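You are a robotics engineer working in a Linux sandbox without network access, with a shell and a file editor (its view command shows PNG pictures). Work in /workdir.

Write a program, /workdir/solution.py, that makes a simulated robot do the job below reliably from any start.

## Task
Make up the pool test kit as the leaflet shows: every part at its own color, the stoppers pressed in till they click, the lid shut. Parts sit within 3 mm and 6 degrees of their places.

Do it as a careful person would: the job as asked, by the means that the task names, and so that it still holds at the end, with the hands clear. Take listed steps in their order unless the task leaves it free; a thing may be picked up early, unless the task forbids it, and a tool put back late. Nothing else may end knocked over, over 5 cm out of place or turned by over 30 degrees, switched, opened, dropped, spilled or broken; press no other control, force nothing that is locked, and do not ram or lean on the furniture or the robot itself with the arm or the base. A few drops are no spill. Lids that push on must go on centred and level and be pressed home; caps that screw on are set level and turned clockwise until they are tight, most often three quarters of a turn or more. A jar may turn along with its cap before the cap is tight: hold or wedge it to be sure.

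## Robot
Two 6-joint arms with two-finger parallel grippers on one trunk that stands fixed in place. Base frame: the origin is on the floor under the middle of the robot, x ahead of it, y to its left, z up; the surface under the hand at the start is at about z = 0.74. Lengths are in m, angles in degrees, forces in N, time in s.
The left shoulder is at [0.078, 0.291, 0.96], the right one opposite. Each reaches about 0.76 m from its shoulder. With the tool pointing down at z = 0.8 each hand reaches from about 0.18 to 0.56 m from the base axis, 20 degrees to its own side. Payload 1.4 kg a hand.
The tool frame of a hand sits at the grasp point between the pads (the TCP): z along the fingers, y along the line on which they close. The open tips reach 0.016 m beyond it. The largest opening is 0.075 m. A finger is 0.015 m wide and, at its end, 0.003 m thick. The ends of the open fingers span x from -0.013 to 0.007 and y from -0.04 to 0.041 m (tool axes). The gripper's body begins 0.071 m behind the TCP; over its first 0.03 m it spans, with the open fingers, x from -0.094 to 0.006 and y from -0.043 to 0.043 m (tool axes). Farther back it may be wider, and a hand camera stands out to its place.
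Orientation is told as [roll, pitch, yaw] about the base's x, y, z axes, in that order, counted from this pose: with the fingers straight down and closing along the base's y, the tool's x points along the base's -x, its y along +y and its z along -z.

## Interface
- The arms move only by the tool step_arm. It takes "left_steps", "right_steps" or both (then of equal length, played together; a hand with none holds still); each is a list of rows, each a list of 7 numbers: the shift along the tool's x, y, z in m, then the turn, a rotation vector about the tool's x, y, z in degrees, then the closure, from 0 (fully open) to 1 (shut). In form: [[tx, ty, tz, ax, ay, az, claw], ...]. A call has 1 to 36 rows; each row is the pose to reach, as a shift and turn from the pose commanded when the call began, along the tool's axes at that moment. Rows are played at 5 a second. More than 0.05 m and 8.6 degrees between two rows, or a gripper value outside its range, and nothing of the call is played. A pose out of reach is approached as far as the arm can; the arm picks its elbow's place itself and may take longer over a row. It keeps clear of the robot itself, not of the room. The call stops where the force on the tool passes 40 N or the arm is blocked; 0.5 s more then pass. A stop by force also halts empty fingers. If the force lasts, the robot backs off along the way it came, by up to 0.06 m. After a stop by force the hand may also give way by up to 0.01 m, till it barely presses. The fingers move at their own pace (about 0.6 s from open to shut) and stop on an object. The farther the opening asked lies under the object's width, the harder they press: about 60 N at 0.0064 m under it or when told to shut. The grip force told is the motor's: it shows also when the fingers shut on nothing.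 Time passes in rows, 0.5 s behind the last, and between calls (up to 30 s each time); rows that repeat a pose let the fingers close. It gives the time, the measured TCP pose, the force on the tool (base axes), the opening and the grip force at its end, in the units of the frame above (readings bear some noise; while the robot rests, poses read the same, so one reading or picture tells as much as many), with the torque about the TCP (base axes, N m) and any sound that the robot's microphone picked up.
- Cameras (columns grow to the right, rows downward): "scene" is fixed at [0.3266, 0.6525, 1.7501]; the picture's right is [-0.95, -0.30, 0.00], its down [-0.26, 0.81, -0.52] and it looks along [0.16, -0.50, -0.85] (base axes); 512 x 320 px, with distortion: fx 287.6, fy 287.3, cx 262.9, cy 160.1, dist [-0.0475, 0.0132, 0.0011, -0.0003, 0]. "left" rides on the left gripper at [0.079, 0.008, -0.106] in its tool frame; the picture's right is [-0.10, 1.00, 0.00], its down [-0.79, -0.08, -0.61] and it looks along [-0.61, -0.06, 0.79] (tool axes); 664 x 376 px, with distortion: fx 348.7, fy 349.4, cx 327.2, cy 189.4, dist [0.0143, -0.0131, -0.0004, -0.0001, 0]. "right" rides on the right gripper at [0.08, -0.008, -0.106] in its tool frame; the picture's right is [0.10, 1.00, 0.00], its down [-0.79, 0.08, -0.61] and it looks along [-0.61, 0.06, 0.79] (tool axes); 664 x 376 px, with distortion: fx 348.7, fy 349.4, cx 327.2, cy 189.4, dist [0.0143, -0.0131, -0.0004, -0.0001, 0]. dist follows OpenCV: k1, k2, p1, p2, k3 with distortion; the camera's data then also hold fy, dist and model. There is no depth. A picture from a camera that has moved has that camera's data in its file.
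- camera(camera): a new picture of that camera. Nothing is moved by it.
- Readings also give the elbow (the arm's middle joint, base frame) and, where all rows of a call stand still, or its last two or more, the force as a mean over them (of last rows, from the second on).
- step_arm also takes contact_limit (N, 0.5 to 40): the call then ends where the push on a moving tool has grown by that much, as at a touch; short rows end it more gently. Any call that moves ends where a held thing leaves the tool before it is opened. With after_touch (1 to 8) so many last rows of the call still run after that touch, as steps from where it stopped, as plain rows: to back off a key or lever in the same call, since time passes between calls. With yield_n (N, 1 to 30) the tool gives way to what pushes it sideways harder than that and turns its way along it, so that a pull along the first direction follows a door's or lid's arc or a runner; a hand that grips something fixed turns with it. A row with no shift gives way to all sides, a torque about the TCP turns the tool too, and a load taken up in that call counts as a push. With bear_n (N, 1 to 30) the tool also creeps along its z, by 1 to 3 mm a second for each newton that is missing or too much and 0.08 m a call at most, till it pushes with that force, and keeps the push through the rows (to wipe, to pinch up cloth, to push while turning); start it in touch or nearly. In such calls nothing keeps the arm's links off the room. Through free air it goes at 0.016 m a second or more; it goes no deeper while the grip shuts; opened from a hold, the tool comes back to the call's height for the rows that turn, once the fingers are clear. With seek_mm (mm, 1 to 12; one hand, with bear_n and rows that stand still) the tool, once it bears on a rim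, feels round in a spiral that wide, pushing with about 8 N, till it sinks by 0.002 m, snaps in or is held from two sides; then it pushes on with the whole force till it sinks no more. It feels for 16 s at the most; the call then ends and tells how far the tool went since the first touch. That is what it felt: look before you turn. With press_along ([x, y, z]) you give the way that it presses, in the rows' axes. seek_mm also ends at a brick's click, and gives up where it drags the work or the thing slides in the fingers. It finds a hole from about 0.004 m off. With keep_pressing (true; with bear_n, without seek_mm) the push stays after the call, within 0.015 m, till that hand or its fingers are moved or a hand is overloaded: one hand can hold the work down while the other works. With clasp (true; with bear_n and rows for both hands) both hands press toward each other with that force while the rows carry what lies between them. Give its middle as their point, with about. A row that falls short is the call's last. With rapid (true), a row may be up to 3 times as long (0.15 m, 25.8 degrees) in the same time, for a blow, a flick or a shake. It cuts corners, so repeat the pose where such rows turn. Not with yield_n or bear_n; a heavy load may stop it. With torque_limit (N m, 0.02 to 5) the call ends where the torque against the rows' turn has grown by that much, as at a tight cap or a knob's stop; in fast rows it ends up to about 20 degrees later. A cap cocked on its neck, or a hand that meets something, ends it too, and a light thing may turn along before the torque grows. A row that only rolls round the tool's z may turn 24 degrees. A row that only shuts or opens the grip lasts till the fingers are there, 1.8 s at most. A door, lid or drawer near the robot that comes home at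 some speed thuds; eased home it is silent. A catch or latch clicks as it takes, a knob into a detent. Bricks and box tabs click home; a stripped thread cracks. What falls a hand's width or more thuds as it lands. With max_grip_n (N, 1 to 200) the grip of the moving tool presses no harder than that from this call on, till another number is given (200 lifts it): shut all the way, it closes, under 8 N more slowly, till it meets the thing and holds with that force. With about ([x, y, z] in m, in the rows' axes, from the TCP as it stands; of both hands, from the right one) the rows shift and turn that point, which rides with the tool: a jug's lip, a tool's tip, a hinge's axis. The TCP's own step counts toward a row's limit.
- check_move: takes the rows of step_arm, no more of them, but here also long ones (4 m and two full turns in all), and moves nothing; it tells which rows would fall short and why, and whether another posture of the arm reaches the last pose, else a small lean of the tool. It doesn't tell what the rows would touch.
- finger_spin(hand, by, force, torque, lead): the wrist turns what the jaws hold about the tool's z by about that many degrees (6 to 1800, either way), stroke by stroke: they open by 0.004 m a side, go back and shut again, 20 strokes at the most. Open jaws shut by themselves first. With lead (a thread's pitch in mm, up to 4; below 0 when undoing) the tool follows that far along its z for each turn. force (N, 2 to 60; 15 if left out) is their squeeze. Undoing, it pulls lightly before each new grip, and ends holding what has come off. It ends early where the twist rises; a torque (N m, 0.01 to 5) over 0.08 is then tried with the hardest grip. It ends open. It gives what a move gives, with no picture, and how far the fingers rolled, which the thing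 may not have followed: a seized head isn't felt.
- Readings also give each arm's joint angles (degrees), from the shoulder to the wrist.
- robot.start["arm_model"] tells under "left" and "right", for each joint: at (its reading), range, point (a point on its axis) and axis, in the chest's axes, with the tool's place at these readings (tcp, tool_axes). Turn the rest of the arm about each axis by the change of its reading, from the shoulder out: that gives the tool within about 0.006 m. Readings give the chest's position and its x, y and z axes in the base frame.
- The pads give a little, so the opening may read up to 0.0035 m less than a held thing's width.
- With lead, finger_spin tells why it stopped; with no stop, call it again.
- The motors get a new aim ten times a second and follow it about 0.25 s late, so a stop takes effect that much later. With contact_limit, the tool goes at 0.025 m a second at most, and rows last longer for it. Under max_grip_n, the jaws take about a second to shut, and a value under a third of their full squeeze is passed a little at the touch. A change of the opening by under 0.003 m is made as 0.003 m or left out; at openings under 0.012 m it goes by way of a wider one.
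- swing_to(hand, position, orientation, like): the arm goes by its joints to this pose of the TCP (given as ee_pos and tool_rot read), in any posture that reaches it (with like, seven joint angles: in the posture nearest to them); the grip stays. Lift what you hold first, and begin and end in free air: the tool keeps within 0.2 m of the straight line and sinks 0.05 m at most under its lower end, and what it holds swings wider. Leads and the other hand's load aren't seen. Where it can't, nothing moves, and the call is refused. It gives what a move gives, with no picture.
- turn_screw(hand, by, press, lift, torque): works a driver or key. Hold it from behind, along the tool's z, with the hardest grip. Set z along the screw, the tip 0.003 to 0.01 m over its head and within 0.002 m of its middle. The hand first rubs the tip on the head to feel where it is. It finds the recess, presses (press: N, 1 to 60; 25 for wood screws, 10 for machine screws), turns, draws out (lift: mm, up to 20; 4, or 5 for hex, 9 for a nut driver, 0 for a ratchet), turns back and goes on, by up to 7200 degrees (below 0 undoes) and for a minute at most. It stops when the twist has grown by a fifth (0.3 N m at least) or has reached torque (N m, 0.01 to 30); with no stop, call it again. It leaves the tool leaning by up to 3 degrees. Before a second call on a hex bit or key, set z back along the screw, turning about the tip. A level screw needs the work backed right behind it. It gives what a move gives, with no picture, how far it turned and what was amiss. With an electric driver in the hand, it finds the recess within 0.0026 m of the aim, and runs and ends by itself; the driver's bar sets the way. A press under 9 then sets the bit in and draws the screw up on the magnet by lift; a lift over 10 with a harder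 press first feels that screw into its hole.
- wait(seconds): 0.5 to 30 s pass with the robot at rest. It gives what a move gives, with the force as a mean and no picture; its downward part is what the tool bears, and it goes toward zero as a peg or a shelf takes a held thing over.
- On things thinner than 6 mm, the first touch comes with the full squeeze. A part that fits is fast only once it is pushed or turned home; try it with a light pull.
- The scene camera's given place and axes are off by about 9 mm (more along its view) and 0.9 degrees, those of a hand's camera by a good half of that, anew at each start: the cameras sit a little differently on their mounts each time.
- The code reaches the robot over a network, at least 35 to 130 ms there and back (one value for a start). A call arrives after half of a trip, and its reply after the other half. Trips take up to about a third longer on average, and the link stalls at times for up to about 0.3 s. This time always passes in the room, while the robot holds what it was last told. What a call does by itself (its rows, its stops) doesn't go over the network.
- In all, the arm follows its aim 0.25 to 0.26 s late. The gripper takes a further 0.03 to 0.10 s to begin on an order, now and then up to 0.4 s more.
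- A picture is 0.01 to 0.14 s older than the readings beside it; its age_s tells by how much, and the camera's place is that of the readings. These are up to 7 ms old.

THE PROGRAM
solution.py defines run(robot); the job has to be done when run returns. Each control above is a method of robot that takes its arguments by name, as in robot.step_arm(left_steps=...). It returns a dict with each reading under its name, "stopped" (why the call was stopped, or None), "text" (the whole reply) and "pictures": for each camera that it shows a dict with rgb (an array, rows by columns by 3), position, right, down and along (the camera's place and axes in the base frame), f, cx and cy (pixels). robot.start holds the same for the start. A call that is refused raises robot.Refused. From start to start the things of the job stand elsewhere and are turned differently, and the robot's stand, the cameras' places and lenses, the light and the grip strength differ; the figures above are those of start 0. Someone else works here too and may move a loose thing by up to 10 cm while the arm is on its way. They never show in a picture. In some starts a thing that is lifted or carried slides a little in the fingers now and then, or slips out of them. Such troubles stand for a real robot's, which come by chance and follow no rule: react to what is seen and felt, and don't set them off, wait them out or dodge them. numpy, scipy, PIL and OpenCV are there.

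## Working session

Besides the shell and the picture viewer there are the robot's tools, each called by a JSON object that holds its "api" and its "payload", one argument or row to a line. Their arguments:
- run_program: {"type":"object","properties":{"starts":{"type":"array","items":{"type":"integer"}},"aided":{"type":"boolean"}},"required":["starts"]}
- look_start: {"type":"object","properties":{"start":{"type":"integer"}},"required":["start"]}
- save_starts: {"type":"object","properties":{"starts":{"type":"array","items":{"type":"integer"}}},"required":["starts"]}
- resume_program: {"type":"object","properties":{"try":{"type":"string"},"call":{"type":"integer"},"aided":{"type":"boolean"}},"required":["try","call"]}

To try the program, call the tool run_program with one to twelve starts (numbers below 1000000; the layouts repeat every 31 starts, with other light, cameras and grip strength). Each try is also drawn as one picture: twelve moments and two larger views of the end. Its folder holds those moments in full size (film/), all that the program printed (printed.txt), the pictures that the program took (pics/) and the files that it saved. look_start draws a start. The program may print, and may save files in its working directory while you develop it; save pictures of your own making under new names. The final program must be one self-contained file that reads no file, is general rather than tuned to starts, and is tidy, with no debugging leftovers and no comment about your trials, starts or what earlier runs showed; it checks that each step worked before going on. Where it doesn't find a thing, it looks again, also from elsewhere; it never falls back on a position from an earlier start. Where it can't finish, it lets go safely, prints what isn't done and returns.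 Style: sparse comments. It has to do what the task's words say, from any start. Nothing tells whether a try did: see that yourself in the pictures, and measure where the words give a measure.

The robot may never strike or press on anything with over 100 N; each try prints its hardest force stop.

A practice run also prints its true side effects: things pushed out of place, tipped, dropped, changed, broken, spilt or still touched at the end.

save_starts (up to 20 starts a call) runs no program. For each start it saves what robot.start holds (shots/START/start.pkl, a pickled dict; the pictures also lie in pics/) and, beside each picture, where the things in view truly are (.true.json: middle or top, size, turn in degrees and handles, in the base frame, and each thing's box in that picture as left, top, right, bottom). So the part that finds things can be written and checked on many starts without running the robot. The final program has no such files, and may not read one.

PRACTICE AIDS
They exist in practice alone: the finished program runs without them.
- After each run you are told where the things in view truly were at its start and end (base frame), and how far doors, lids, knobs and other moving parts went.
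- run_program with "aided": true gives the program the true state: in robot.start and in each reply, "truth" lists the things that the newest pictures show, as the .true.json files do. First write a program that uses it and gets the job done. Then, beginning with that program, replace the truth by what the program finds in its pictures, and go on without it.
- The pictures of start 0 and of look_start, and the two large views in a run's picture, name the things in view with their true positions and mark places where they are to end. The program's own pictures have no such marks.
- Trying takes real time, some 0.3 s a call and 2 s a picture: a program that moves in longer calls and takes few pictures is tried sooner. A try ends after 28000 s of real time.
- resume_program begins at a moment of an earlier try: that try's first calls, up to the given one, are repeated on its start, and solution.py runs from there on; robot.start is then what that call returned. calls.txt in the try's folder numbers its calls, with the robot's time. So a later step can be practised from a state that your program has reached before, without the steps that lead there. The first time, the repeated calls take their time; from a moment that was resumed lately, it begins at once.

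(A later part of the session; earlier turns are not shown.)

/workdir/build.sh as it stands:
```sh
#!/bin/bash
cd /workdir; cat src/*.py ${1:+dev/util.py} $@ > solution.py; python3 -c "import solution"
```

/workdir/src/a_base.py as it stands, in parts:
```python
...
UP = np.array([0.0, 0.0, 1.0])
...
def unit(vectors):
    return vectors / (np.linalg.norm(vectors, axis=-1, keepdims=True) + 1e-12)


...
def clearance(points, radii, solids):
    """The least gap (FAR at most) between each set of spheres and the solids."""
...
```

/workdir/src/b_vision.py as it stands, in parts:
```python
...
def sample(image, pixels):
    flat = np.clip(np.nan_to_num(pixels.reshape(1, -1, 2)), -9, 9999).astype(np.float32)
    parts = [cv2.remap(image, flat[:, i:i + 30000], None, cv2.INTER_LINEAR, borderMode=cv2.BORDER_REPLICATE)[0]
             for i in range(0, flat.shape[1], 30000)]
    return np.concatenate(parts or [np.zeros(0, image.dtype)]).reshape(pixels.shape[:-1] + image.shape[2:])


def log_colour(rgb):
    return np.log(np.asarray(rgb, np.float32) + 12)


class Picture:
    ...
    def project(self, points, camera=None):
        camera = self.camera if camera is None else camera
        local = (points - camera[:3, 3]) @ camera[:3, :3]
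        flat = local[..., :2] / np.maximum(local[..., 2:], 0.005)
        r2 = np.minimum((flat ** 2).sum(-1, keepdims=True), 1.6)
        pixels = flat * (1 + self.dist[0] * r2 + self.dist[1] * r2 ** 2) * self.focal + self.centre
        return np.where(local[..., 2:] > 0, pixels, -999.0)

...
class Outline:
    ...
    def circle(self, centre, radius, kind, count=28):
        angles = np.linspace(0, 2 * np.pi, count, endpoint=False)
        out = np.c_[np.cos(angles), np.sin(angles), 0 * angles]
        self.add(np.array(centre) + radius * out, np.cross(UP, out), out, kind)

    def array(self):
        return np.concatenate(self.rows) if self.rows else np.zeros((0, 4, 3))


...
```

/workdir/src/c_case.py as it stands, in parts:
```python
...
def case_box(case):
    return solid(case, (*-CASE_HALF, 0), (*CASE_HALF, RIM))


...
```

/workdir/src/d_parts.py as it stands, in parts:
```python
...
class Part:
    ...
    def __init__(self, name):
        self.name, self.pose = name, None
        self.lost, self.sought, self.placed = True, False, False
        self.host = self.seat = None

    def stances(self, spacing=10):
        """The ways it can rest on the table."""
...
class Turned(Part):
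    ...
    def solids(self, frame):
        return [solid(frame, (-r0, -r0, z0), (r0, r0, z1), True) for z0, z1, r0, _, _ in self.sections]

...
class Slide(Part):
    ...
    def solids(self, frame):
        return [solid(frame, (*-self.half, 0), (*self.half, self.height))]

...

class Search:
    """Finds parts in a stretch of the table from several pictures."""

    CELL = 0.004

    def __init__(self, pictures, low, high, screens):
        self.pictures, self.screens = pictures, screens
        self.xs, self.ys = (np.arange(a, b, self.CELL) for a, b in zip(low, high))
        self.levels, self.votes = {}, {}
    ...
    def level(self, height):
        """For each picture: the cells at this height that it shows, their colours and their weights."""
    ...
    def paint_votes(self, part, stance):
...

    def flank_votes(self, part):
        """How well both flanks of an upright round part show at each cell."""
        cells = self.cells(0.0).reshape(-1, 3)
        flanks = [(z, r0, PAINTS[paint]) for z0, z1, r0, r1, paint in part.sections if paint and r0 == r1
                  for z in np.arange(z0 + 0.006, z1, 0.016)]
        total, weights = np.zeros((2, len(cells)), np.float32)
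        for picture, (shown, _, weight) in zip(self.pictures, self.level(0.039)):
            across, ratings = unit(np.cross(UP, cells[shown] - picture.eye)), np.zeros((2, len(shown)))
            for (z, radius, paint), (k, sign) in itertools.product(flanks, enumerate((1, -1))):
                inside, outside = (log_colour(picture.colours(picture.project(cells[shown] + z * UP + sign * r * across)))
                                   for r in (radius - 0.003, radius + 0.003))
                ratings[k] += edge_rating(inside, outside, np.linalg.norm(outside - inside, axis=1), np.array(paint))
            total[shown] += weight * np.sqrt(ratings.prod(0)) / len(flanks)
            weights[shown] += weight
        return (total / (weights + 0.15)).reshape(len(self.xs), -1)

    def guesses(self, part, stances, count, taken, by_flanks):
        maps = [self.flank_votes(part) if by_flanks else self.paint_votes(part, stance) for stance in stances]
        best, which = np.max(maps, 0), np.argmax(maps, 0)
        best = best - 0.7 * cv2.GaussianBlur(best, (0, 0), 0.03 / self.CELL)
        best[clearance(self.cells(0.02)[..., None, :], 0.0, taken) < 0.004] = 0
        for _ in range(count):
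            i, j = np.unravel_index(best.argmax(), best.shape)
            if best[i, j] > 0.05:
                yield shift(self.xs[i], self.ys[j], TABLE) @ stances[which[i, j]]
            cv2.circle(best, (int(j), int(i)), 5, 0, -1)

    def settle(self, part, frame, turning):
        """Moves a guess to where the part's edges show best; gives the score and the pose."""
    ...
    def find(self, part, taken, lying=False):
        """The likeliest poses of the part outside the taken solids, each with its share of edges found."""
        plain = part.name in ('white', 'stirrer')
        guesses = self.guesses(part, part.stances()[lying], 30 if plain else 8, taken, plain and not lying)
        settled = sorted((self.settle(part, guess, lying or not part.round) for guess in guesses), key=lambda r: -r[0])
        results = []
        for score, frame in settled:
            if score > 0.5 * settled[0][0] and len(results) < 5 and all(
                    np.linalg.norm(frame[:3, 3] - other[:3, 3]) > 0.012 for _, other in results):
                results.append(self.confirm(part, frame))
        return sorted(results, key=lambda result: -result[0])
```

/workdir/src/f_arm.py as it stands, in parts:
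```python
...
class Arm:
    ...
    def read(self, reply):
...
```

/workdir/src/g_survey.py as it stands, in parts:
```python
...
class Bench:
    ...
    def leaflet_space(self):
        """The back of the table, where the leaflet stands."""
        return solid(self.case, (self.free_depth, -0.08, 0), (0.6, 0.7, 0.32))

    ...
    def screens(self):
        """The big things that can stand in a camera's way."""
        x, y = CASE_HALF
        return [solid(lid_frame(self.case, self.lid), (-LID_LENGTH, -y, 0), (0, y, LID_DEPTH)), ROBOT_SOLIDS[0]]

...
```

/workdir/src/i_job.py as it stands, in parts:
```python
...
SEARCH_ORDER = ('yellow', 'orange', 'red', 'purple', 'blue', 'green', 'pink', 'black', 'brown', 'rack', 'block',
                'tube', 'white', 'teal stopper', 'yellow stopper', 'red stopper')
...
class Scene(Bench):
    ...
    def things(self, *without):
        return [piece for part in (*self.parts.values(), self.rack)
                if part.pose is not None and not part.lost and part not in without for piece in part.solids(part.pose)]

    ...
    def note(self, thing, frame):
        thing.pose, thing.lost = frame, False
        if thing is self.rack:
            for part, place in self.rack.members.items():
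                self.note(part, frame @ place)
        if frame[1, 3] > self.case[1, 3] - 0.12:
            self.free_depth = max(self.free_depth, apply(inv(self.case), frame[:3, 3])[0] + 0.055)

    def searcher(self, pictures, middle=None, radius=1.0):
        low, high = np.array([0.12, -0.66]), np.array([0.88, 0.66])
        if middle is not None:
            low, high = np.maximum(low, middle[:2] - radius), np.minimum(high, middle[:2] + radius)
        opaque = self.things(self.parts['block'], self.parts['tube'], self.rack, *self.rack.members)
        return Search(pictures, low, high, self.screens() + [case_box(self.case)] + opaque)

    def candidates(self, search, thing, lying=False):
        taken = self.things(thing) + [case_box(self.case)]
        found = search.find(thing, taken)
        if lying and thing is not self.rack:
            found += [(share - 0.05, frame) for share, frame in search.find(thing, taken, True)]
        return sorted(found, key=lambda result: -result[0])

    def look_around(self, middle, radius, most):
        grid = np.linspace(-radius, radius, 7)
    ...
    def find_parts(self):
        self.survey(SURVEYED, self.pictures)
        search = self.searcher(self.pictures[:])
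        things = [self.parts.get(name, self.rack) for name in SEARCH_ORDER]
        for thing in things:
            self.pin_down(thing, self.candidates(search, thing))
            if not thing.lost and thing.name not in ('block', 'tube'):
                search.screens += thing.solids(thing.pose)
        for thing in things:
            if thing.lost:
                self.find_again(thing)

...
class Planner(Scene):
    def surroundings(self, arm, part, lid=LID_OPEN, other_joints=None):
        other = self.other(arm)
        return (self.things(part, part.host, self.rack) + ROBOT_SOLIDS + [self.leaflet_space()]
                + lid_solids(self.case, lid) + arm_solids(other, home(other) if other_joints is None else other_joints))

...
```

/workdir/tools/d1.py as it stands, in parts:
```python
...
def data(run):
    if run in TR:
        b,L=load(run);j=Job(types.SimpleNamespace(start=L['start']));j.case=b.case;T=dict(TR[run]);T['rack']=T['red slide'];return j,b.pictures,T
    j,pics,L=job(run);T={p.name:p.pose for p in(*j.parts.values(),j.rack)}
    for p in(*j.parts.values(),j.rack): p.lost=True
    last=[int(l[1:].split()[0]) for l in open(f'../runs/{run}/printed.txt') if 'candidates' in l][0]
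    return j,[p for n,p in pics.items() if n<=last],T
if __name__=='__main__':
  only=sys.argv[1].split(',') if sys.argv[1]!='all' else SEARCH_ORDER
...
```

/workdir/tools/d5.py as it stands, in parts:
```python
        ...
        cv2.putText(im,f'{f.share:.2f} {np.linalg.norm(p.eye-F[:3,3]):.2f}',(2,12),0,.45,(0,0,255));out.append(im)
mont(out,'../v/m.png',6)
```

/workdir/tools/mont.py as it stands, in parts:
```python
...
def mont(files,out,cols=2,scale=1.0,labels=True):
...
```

View /workdir/v/m.png

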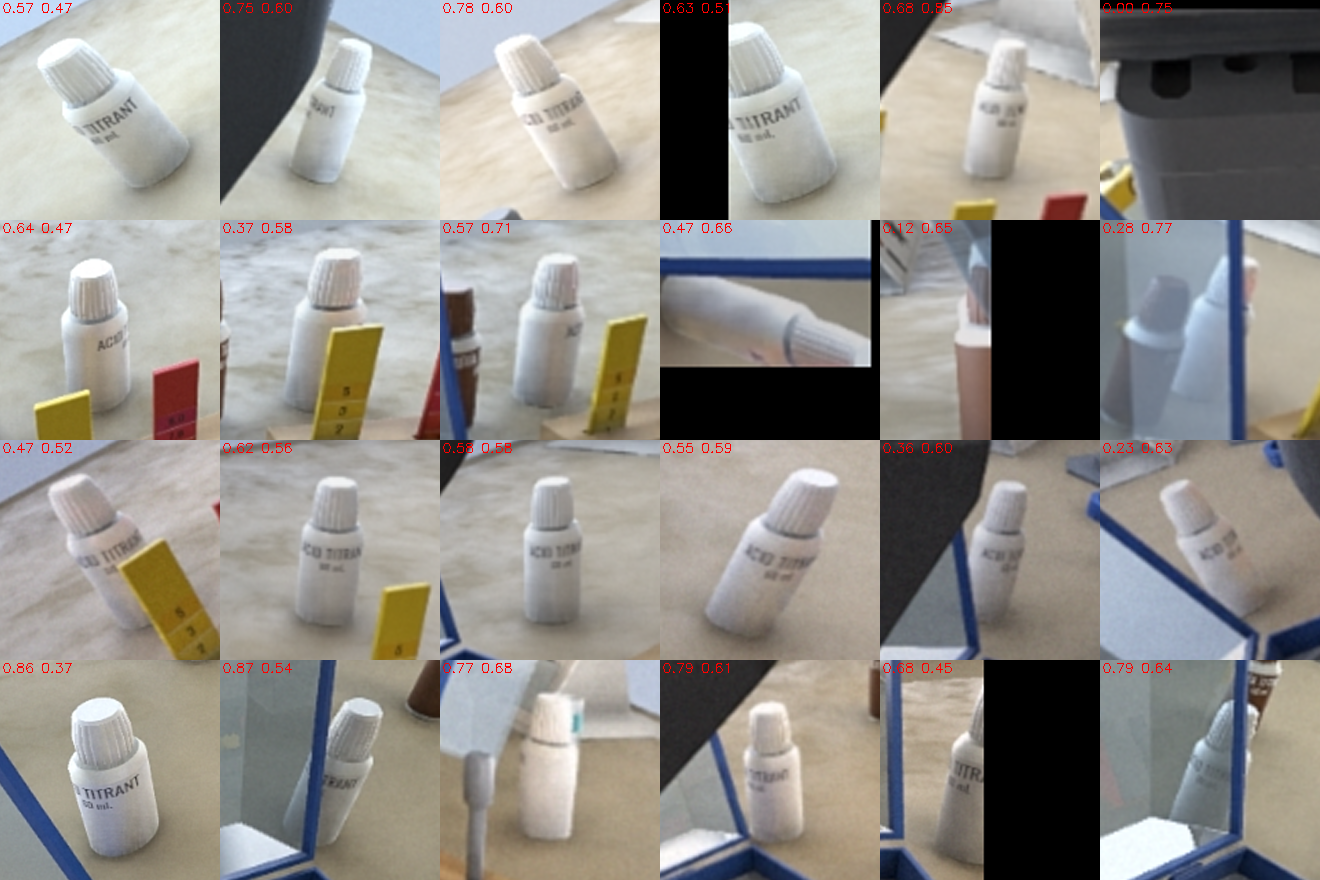

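```bash
cd /workdir/tools && cat > d6.py <<'E'
from d1 import *
def salience(p,s1=.8,s2=1.2,s3=10,floor=.012):
    L=cv2.GaussianBlur(log_colour(p.rgb),(0,0),s1);gy,gx=np.gradient(L,axis=(0,1))
    J=np.dstack([(gx*gx-gy*gy).sum(2),2*(gx*gy).sum(2)]);tr=(gx*gx+gy*gy).sum(2)
    mag=np.sqrt(tr)+1e-6
    J=cv2.GaussianBlur(J/mag[...,None],(0,0),s2)
    return J/(np.minimum(cv2.GaussianBlur(mag,(0,0),s3),9)+floor)[...,None]
def flank(s,part,cap=1.0,**kw):
    cells=s.cells(0.0).reshape(-1,3)
    fl=[(z,np.interp(z,[z0,z1],[r0,r1])) for z0,z1,r0,r1,paint in part.sections if paint for z in np.arange(z0+.005,z1,.012)]
    total,weights=np.zeros((2,len(cells)),np.float32)
    for p,(shown,_,w) in zip(s.pictures,s.level(.039)):
        if not len(shown): continue
        J=salience(p,**kw);c=cells[shown];across=unit(np.cross(UP,c-p.eye))
        up=unit(p.project(c+.09*UP)-p.project(c));n2=np.c_[up[:,1]**2-up[:,0]**2,-2*up[:,0]*up[:,1]]
        r=[np.mean([np.clip((sample(J,p.project(c+z*UP+sg*rad_*across))*n2).sum(1),-cap/2,cap) for z,rad_ in fl],0) for sg in(1,-1)]
        total[shown]+=w*np.minimum(*r);weights[shown]+=w
    return (total/(weights+.15)).reshape(len(s.xs),-1)
if __name__=='__main__':
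  out=[];name=sys.argv[1]
  for run in sys.argv[2:]:
    j,pics,T=data(run);s=j.searcher(pics);part=j.parts[name]
    if name not in T: continue
    for n in SEARCH_ORDER[:SEARCH_ORDER.index(name)]:
        if n not in T: continue
        p=j.parts.get(n,j.rack);j.note(p,T[n])
        if n not in('block','tube'): s.screens+=p.solids(T[n])
    o=run
    for kw in ({},dict(floor=.006),dict(cap=.6),dict(s3=20)):
        t=time.time();v=flank(s,part,**kw);b=v.copy()
        b[clearance(s.cells(0.02)[...,None,:],0.0,j.things(part)+[case_box(j.case)])<part.half[0]]=0
        G=[]
        for _ in range(60):
            i,k=np.unravel_index(b.argmax(),b.shape);G.append((s.xs[i],s.ys[k],b[i,k]));cv2.circle(b,(int(k),int(i)),5,0,-1)
        G=np.array(G);d=np.linalg.norm(G[:,:2]-T[name][:2,3],axis=1);k=int(np.argmax(d<.012)) if d.min()<.012 else -1
        o+=f'  rank {k} {G[k,2]:.2f}|{G[d>.03,2].max():.2f}'
        if not kw:
            im=cv2.cvtColor((v*500).clip(0,255).astype(np.uint8),8);F=T[name];cv2.circle(im,(int((F[1,3]-s.ys[0])/.004),int((F[0,3]-s.xs[0])/.004)),9,(0,255,0),1);out.append(im[::-1,::-1].copy())
    print(o,round(time.time()-t,1),flush=True)
  mont(out,'../v/m.png',4)
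E
rm -f ../v/m.png; time python3 d6.py white 021_start0 021_start7 009_start0 010_start{1,3,6,7,9,14,18}
```

```text
021_start0  rank 7 0.30|0.43  rank 6 0.33|0.44  rank 4 0.26|0.29  rank 9 0.30|0.43 2.2
021_start7  rank 1 0.33|0.32  rank 1 0.36|0.32  rank 1 0.29|0.20  rank 1 0.33|0.33 2.4
009_start0  rank 0 0.44|0.42  rank 0 0.47|0.42  rank 0 0.37|0.28  rank 0 0.44|0.41 2.5
010_start1  rank 0 0.44|0.33  rank 0 0.45|0.37  rank 0 0.31|0.25  rank 0 0.43|0.39 2.0
010_start3  rank 0 0.66|0.43  rank 0 0.68|0.44  rank 0 0.47|0.26  rank 0 0.65|0.44 2.1
010_start6  rank 9 0.25|0.33  rank 6 0.28|0.34  rank 1 0.24|0.25  rank 7 0.27|0.35 2.2
010_start7  rank -1 0.13|0.56  rank 3 0.41|0.59  rank 2 0.32|0.39  rank -1 0.13|0.53 2.2
010_start9  rank -1 0.14|0.30  rank -1 0.14|0.31  rank -1 0.10|0.21  rank -1 0.14|0.31 2.1
010_start14  rank -1 0.11|0.53  rank -1 0.12|0.55  rank -1 0.09|0.37  rank 9 0.25|0.57 2.3
010_start18  rank 0 0.61|0.36  rank 0 0.62|0.38  rank 0 0.39|0.24  rank 0 0.62|0.32 2.0
real	2m22.488s
user	2m22.091s
sys	0m0.266s
```

View /workdir/v/m.png

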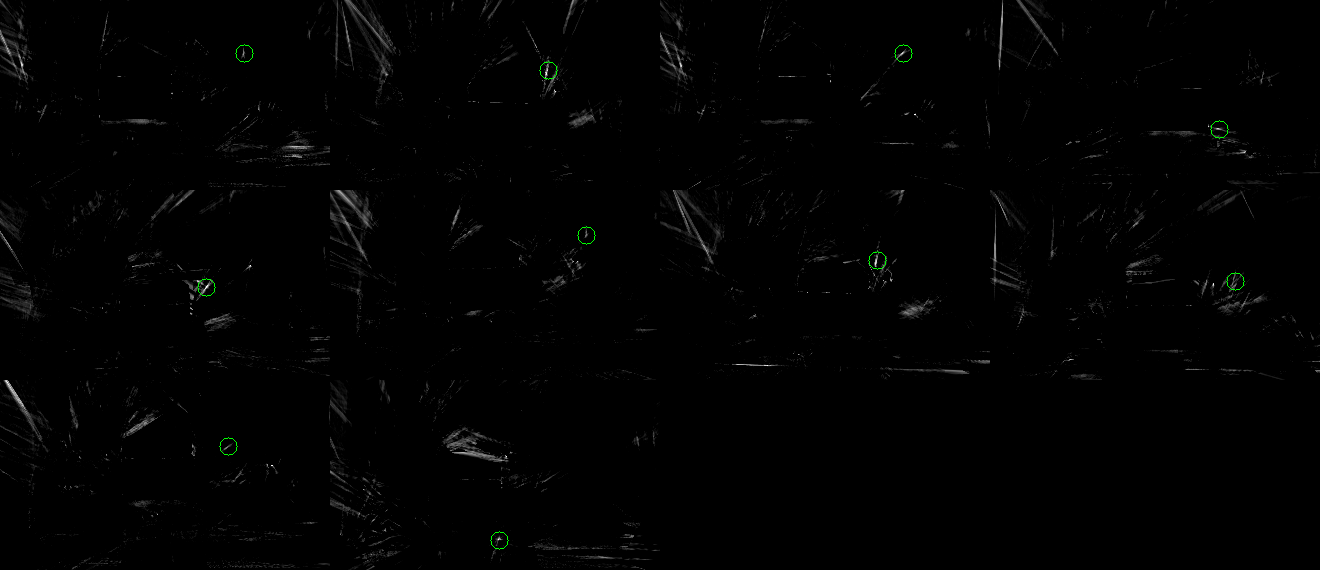

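```bash
cd /workdir && python3 - <<'E'
s=open('src/d_parts.py').read()
old=s[s.index("    def flank_votes(self, part):"):s.index("    def guesses(self, part, stances, count, taken, by_flanks):")]
new='''    def shape_votes(self, part):
        """How well the flanks and rims of an upright round part stand out from the clutter, at each cell."""
        flanks = [(z, np.interp(z, (z0, z1), (r0, r1))) for z0, z1, r0, r1, paint in part.sections if paint
                  for z in np.arange(z0 + 0.005, z1, 0.012)]
        rims = [(0, part.sections[0][2]), part.sections[-3][::2][:2], (part.height, -part.sections[-1][3])]
        total, weights = np.zeros((2, len(self.xs) * len(self.ys)), np.float32)
        for picture, (shown, _, weight) in zip(self.pictures, self.level(0.039)):
            cells, grain = self.cells(0.0).reshape(-1, 3)[shown], edge_grain(picture)
            nearer = unit((picture.eye - cells) * [1, 1, 0])
            x, y = unit(picture.project(cells + part.height * UP) - picture.project(cells)).T

            def upright(edges, way):
                ratings = [sample(grain, picture.project(cells + z * UP + radius * way)) for z, radius in edges]
                return np.clip((np.array(ratings) * np.c_[y * y - x * x, -2 * x * y]).sum(-1), -0.6, 0.6).mean(0)

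            if len(shown):
                sides = np.minimum(*(upright(flanks, np.cross(sign * UP, nearer)) for sign in (1, -1)))
                total[shown] += weight * (sides - 0.5 * upright(rims, nearer) + 0.1)
                weights[shown] += weight
        return np.maximum(total / (weights + 0.15), 0).reshape(len(self.xs), -1)

'''
s=s.replace(old,new)
s=s.replace('''        maps = [self.flank_votes(part) if by_flanks else self.paint_votes(part, stance) for stance in stances]
''','''        maps = np.array([self.paint_votes(part, stance) for stance in stances])
        if by_shape:
            maps = np.sqrt(maps) * self.shape_votes(part)
''').replace("by_flanks","by_shape")
s=s.replace('''class Search:''','''def edge_grain(picture):
    """At each pixel the edge's doubled direction, as long as the edge is strong for its surroundings."""
    gy, gx = np.gradient(cv2.GaussianBlur(log_colour(picture.rgb), (0, 0), 0.8), axis=(0, 1))
    strength = np.sqrt((gx * gx + gy * gy).sum(2, keepdims=True)) + 1e-6
    grain = cv2.GaussianBlur(np.dstack([(gx * gx - gy * gy).sum(2), 2 * (gx * gy).sum(2)]) / strength, (0, 0), 1.2)
    return grain / (cv2.GaussianBlur(strength, (0, 0), 10)[..., None] + 0.008)


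class Search:''')
s=s.replace('''        plain = part.name in ('white', 'stirrer')
        guesses = self.guesses(part, part.stances()[lying], 30 if plain else 8, taken, plain and not lying)
''','''        plain = part.name in ('white', 'stirrer')
        guesses = self.guesses(part, part.stances()[lying], 30 if plain else 8, taken, part.name == 'white' and not lying)
''')
open('src/d_parts.py','w').write(s)
s=open('src/i_job.py').read()
old=s[s.index("        opaque = self.things("):s.index("    def candidates(")]
s=s.replace(old,'''        return Search(pictures, low, high, self.opaque())

    def opaque(self, *without):
        return self.screens() + [case_box(self.case)] + self.things(self.parts['block'], self.parts['tube'], *without)

''')
s=s.replace('''        taken = self.things(thing) + [case_box(self.case)]
''','''        own = [thing, *self.rack.members] if thing is self.rack else [thing]
        taken, search.screens = self.things(*own) + [case_box(self.case)], self.opaque(*own)
''').replace('''            if not thing.lost and thing.name not in ('block', 'tube'):
                search.screens += thing.solids(thing.pose)
''','')
s=s.replace("Search(pictures, low, high, self.opaque())","Search(pictures, low, high, self.screens() + [case_box(self.case)])")
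open('src/i_job.py','w').write(s)
E
cat > tools/d4.py <<'E'
from d1 import *
name=sys.argv[1]
for run in sys.argv[2:]:
    j,pics,T=data(run);s=j.searcher(pics);part=j.parts[name]
    for n in SEARCH_ORDER[:SEARCH_ORDER.index(name)]:
        if n in T: j.note(j.parts.get(n,j.rack),T[n])
    s.screens=j.opaque(part)
    G=list(s.guesses(part,part.stances()[0],60,j.things(part)+[case_box(j.case)],True))
    d=np.array([np.linalg.norm(g[:2,3]-T[name][:2,3]) for g in G]);k=int(np.argmax(d<.02));sc=np.array([s.settle(part,g,False)[0] for g in G[:30]])
    r=j.candidates(s,part);e=[np.linalg.norm(f[:2,3]-T[name][:2,3]) for _,f in r]
    print(run,len(G),'rank',k,round(d[k],3),'settle',sc[min(k,29)].round(2),(sc>sc[min(k,29)]).sum(),[f'{a:.2f}@{b*1e3:.0f}' for (a,_),b in zip(r,e)],flush=True)
E
./build.sh dev/none.py; cd tools; time python3 d4.py white 021_start0 021_start7 009_start0 010_start{1,3,6,7,9,14,18}
```

```text
021_start0 60 rank 0 0.003 settle 0.24 2 ['0.64@1', '0.38@556', '0.36@543', '0.35@554', '0.23@555']
021_start7 60 rank 0 0.002 settle 0.38 0 ['0.76@3', '0.44@7', '0.35@465', '0.29@290', '0.22@575']
009_start0 60 rank 0 0.003 settle 0.3 0 ['0.62@1', '0.57@11', '0.41@550', '0.40@560', '0.29@557']
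010_start1 60 rank 0 0.005 settle 0.4 0 ['0.78@4', '0.32@655', '0.30@530', '0.30@689', '0.22@498']
010_start3 60 rank 0 0.007 settle 0.41 0 ['0.80@3', '0.47@19', '0.38@569', '0.28@325', '0.20@294']
010_start6 60 rank 0 0.003 settle 0.31 0 ['0.73@7', '0.26@539', '0.24@479', '0.22@494', '0.17@471']
010_start7 60 rank 0 0.005 settle 0.42 0 ['0.76@2', '0.30@24', '0.20@228']
010_start9 60 rank 1 0.007 settle 0.19 13 ['0.35@521', '0.33@967', '0.33@298', '0.26@446', '0.24@407']
010_start14 60 rank 0 0.01 settle 0.29 1 ['0.52@1', '0.33@447', '0.29@411', '0.24@344', '0.23@410']
010_start18 60 rank 0 0.001 settle 0.53 0 ['0.85@1', '0.24@454', '0.23@482']
real	5m5.021s
user	5m4.704s
sys	0m0.341s
```

```bash
cd /workdir && python3 - <<'E'
s=open('src/d_parts.py').read()
s=s.replace('''        plain = part.name in ('white', 'stirrer')
        guesses = self.guesses(part, part.stances()[lying], 30 if plain else 8, taken, part.name == 'white' and not lying)
''','''        by_shape = part.name == 'white' and not lying
        count = 5 if by_shape else 30 if part.name in ('white', 'stirrer') else 8
        guesses = self.guesses(part, part.stances()[lying], count, taken, by_shape)
''').replace("if score > 0.5 * settled[0][0] and len(results) < 5","if score > 0.4 * settled[0][0] and len(results) < 5")
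open('src/d_parts.py','w').write(s)
s=open('src/i_job.py').read()
s=s.replace('''        return sorted(found, key=lambda result: -result[0])

    def look_around''','''        doubtful = [self.leaflet_space()]
        found = [(share + thing.faint - 0.1 * (clearance(frame[None, :3, 3], 0.01, doubtful) < 0), frame) for share, frame in found]
        return sorted(found, key=lambda result: -result[0])

    def look_around''')
open('src/i_job.py','w').write(s)
s=open('src/d_parts.py').read()
s=s.replace('''        self.host = self.seat = None
''','''        self.host = self.seat = None
        self.faint = 0.08 * (name in ('white', 'tube', 'black', 'block'))
''')
open('src/d_parts.py','w').write(s)
E
./build.sh dev/none.py; grep -n "white\|seen\|done\|held" runs/021_start0/printed.txt | sed -n 1,40p | cut -c1-170
```

```text
23:[111 41s]  candidates white [(np.float64(0.28), [0.713, 0.248], np.float64(0.0)), (np.float64(0.22), [0.678, 0.25], np.float64(0.0)), (np.float64(0.22), [0.718, 0.229]
34:[207 103s]  candidates white [(np.float64(0.51), [0.667, -0.316], np.float64(0.0)), (np.float64(0.42), [0.346, -0.535], np.float64(1.6)), (np.float64(0.25), [0.682, 0.
40:[228 119s]  seen 0.822 88 [ 1.79 -0.21 -1.38 -1.06  1.41 -0.81]
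41:[231 119s]  seen 0.789 86 [-1.08  0.24  1.29  0.46 -0.14 -0.24]
43:[235 119s]  held 0.55 60 [-1.61 -0.17 -1.83  0.73 32.25 -0.26]
45:[239 120s]  held 0.523 57 [-0.77  0.16  0.77  0.54 -6.59  0.17]
48:[242 121s]  held 0.55 60 [-0.34  0.24  0.49  3.39 -6.8   0.08]
54:[250 122s]  done 0.734 58 [ 0.57  0.61  0.83  1.19 -0.05 -0.  ] true [0.545, 0.106, 0.786] tilt 0 z [0.744, 0.829]
57:[253 124s]  seen 0.748 80 [ 1.14 -1.23 -1.13 -1.59  0.51  0.09]
58:[257 124s]  seen 0.899 98 [ 0.27 -1.16  0.13 -0.64  1.39 -0.77]
60:[261 124s]  held 0.807 88 [-0.46 -0.13  0.3  -2.42  3.58 -0.02]
62:[265 125s]  held 0.813 87 [-0.19  0.21  0.04  3.11  2.55  0.1 ]
65:[271 125s]  held 0.841 90 [ 0.15 -0.03 -0.11  0.01  1.23 -0.04]
71:[281 125s]  done 0.744 58 [ 0.77 -0.39  0.37 10.    7.81 -0.  ] true [0.545, 0.15, 0.786] tilt 0 z [0.744, 0.829]
74:[284 127s]  seen 0.804 86 [ -0.77   0.43  -2.07  -2.91   0.62 -33.15]
75:[290 127s]  seen 0.481 52 [ 2.77 -1.06  0.45 -1.2   0.66 39.26]
77:[294 127s]  held 0.38 41 [ 0.59 -0.2   1.43  0.5  18.6  -0.38]
79:[298 128s]  held 0.387 41 [-0.26  0.26 -0.02  2.49  8.24  0.29]
82:[304 129s]  held 0.358 38 [-0.27 -0.03  0.15  0.06 -4.61 -0.01]
89:[315 130s]  done 0.641 50 [ 1.68 -0.8  -0.64  7.07 23.35 -0.  ] true [0.552, 0.195, 0.786] tilt 0 z [0.744, 0.829]
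92:[318 134s]  seen 0.804 86 [ 1.08  0.65 -0.71 -1.75  0.74  0.01]
93:[323 134s]  seen 0.67 73 [ 0.16 -0.32  0.29 -2.23  0.13  0.55]
95:[327 134s]  held 0.495 53 [-1.45  0.01 -0.54  1.71 19.16 -0.12]
97:[331 135s]  held 0.477 52 [-0.16  0.12  0.12  1.24 -2.43  0.11]
100:[336 136s]  held 0.523 57 [-0.25 -0.02  0.25 -0.68 -5.13  0.04]
106:[345 137s]  done 0.714 55 [ 0.42  0.37  0.52 -0.88 -0.52  0.  ] true [0.553, 0.242, 0.786] tilt 0 z [0.744, 0.829]
108:[345 138s] white right tilt 40.0 0.036 lid False open 0.06
109:[349 138s]  seen 0.513 61 [ 4.58  2.33 -0.15 -1.35  0.29 -0.01]
110:[353 139s]  seen 0.611 77 [-10.43  -0.78  -1.91   1.44  -1.11   0.19]
112:[359 139s]  held 0.437 55 [-2.29 -0.2  -0.65 -2.38  6.02 -0.11]
114:[363 140s]  held 0.508 63 [ 0.45  0.02  1.61 -1.66  0.22  0.08]
117:[368 141s]  held 0.444 55 [-0.33 -0.05  0.33  0.14 -0.98 -0.06]
123:[376 142s]  done 0.914 85 [  0.17   0.38   1.36  25.22 -27.57   0.  ] true [0.545, 0.009, 0.792] tilt 0 z [0.744, 0.84]
126:[379 145s]  seen 0.835 81 [-0.73 -2.58 -0.6  -0.69 -0.5  -0.  ]
127:[382 145s]  seen 0.828 101 [-0.07  0.43 -0.24  1.41  2.14 -0.44]
129:[386 145s]  held 0.681 79 [-2.35  0.16 -4.03  3.89 22.03 -0.32]
131:[390 146s]  held 0.638 74 [ 0.09  0.14 -0.22  1.89  4.25 -0.05]
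134:[396 146s]  held 0.552 64 [ 0.13 -0.02 -0.11 -1.46  0.8   0.21]
143:[410 147s]  done 0.655 57 [ 0.81  0.9  -1.05 -9.63  6.69  0.  ] true [0.546, 0.059, 0.792] tilt 0 z [0.744, 0.84]
146:[414 153s]  seen 0.914 96 [ 0.74 -0.32  0.87 -2.09  1.02 -0.09]
```

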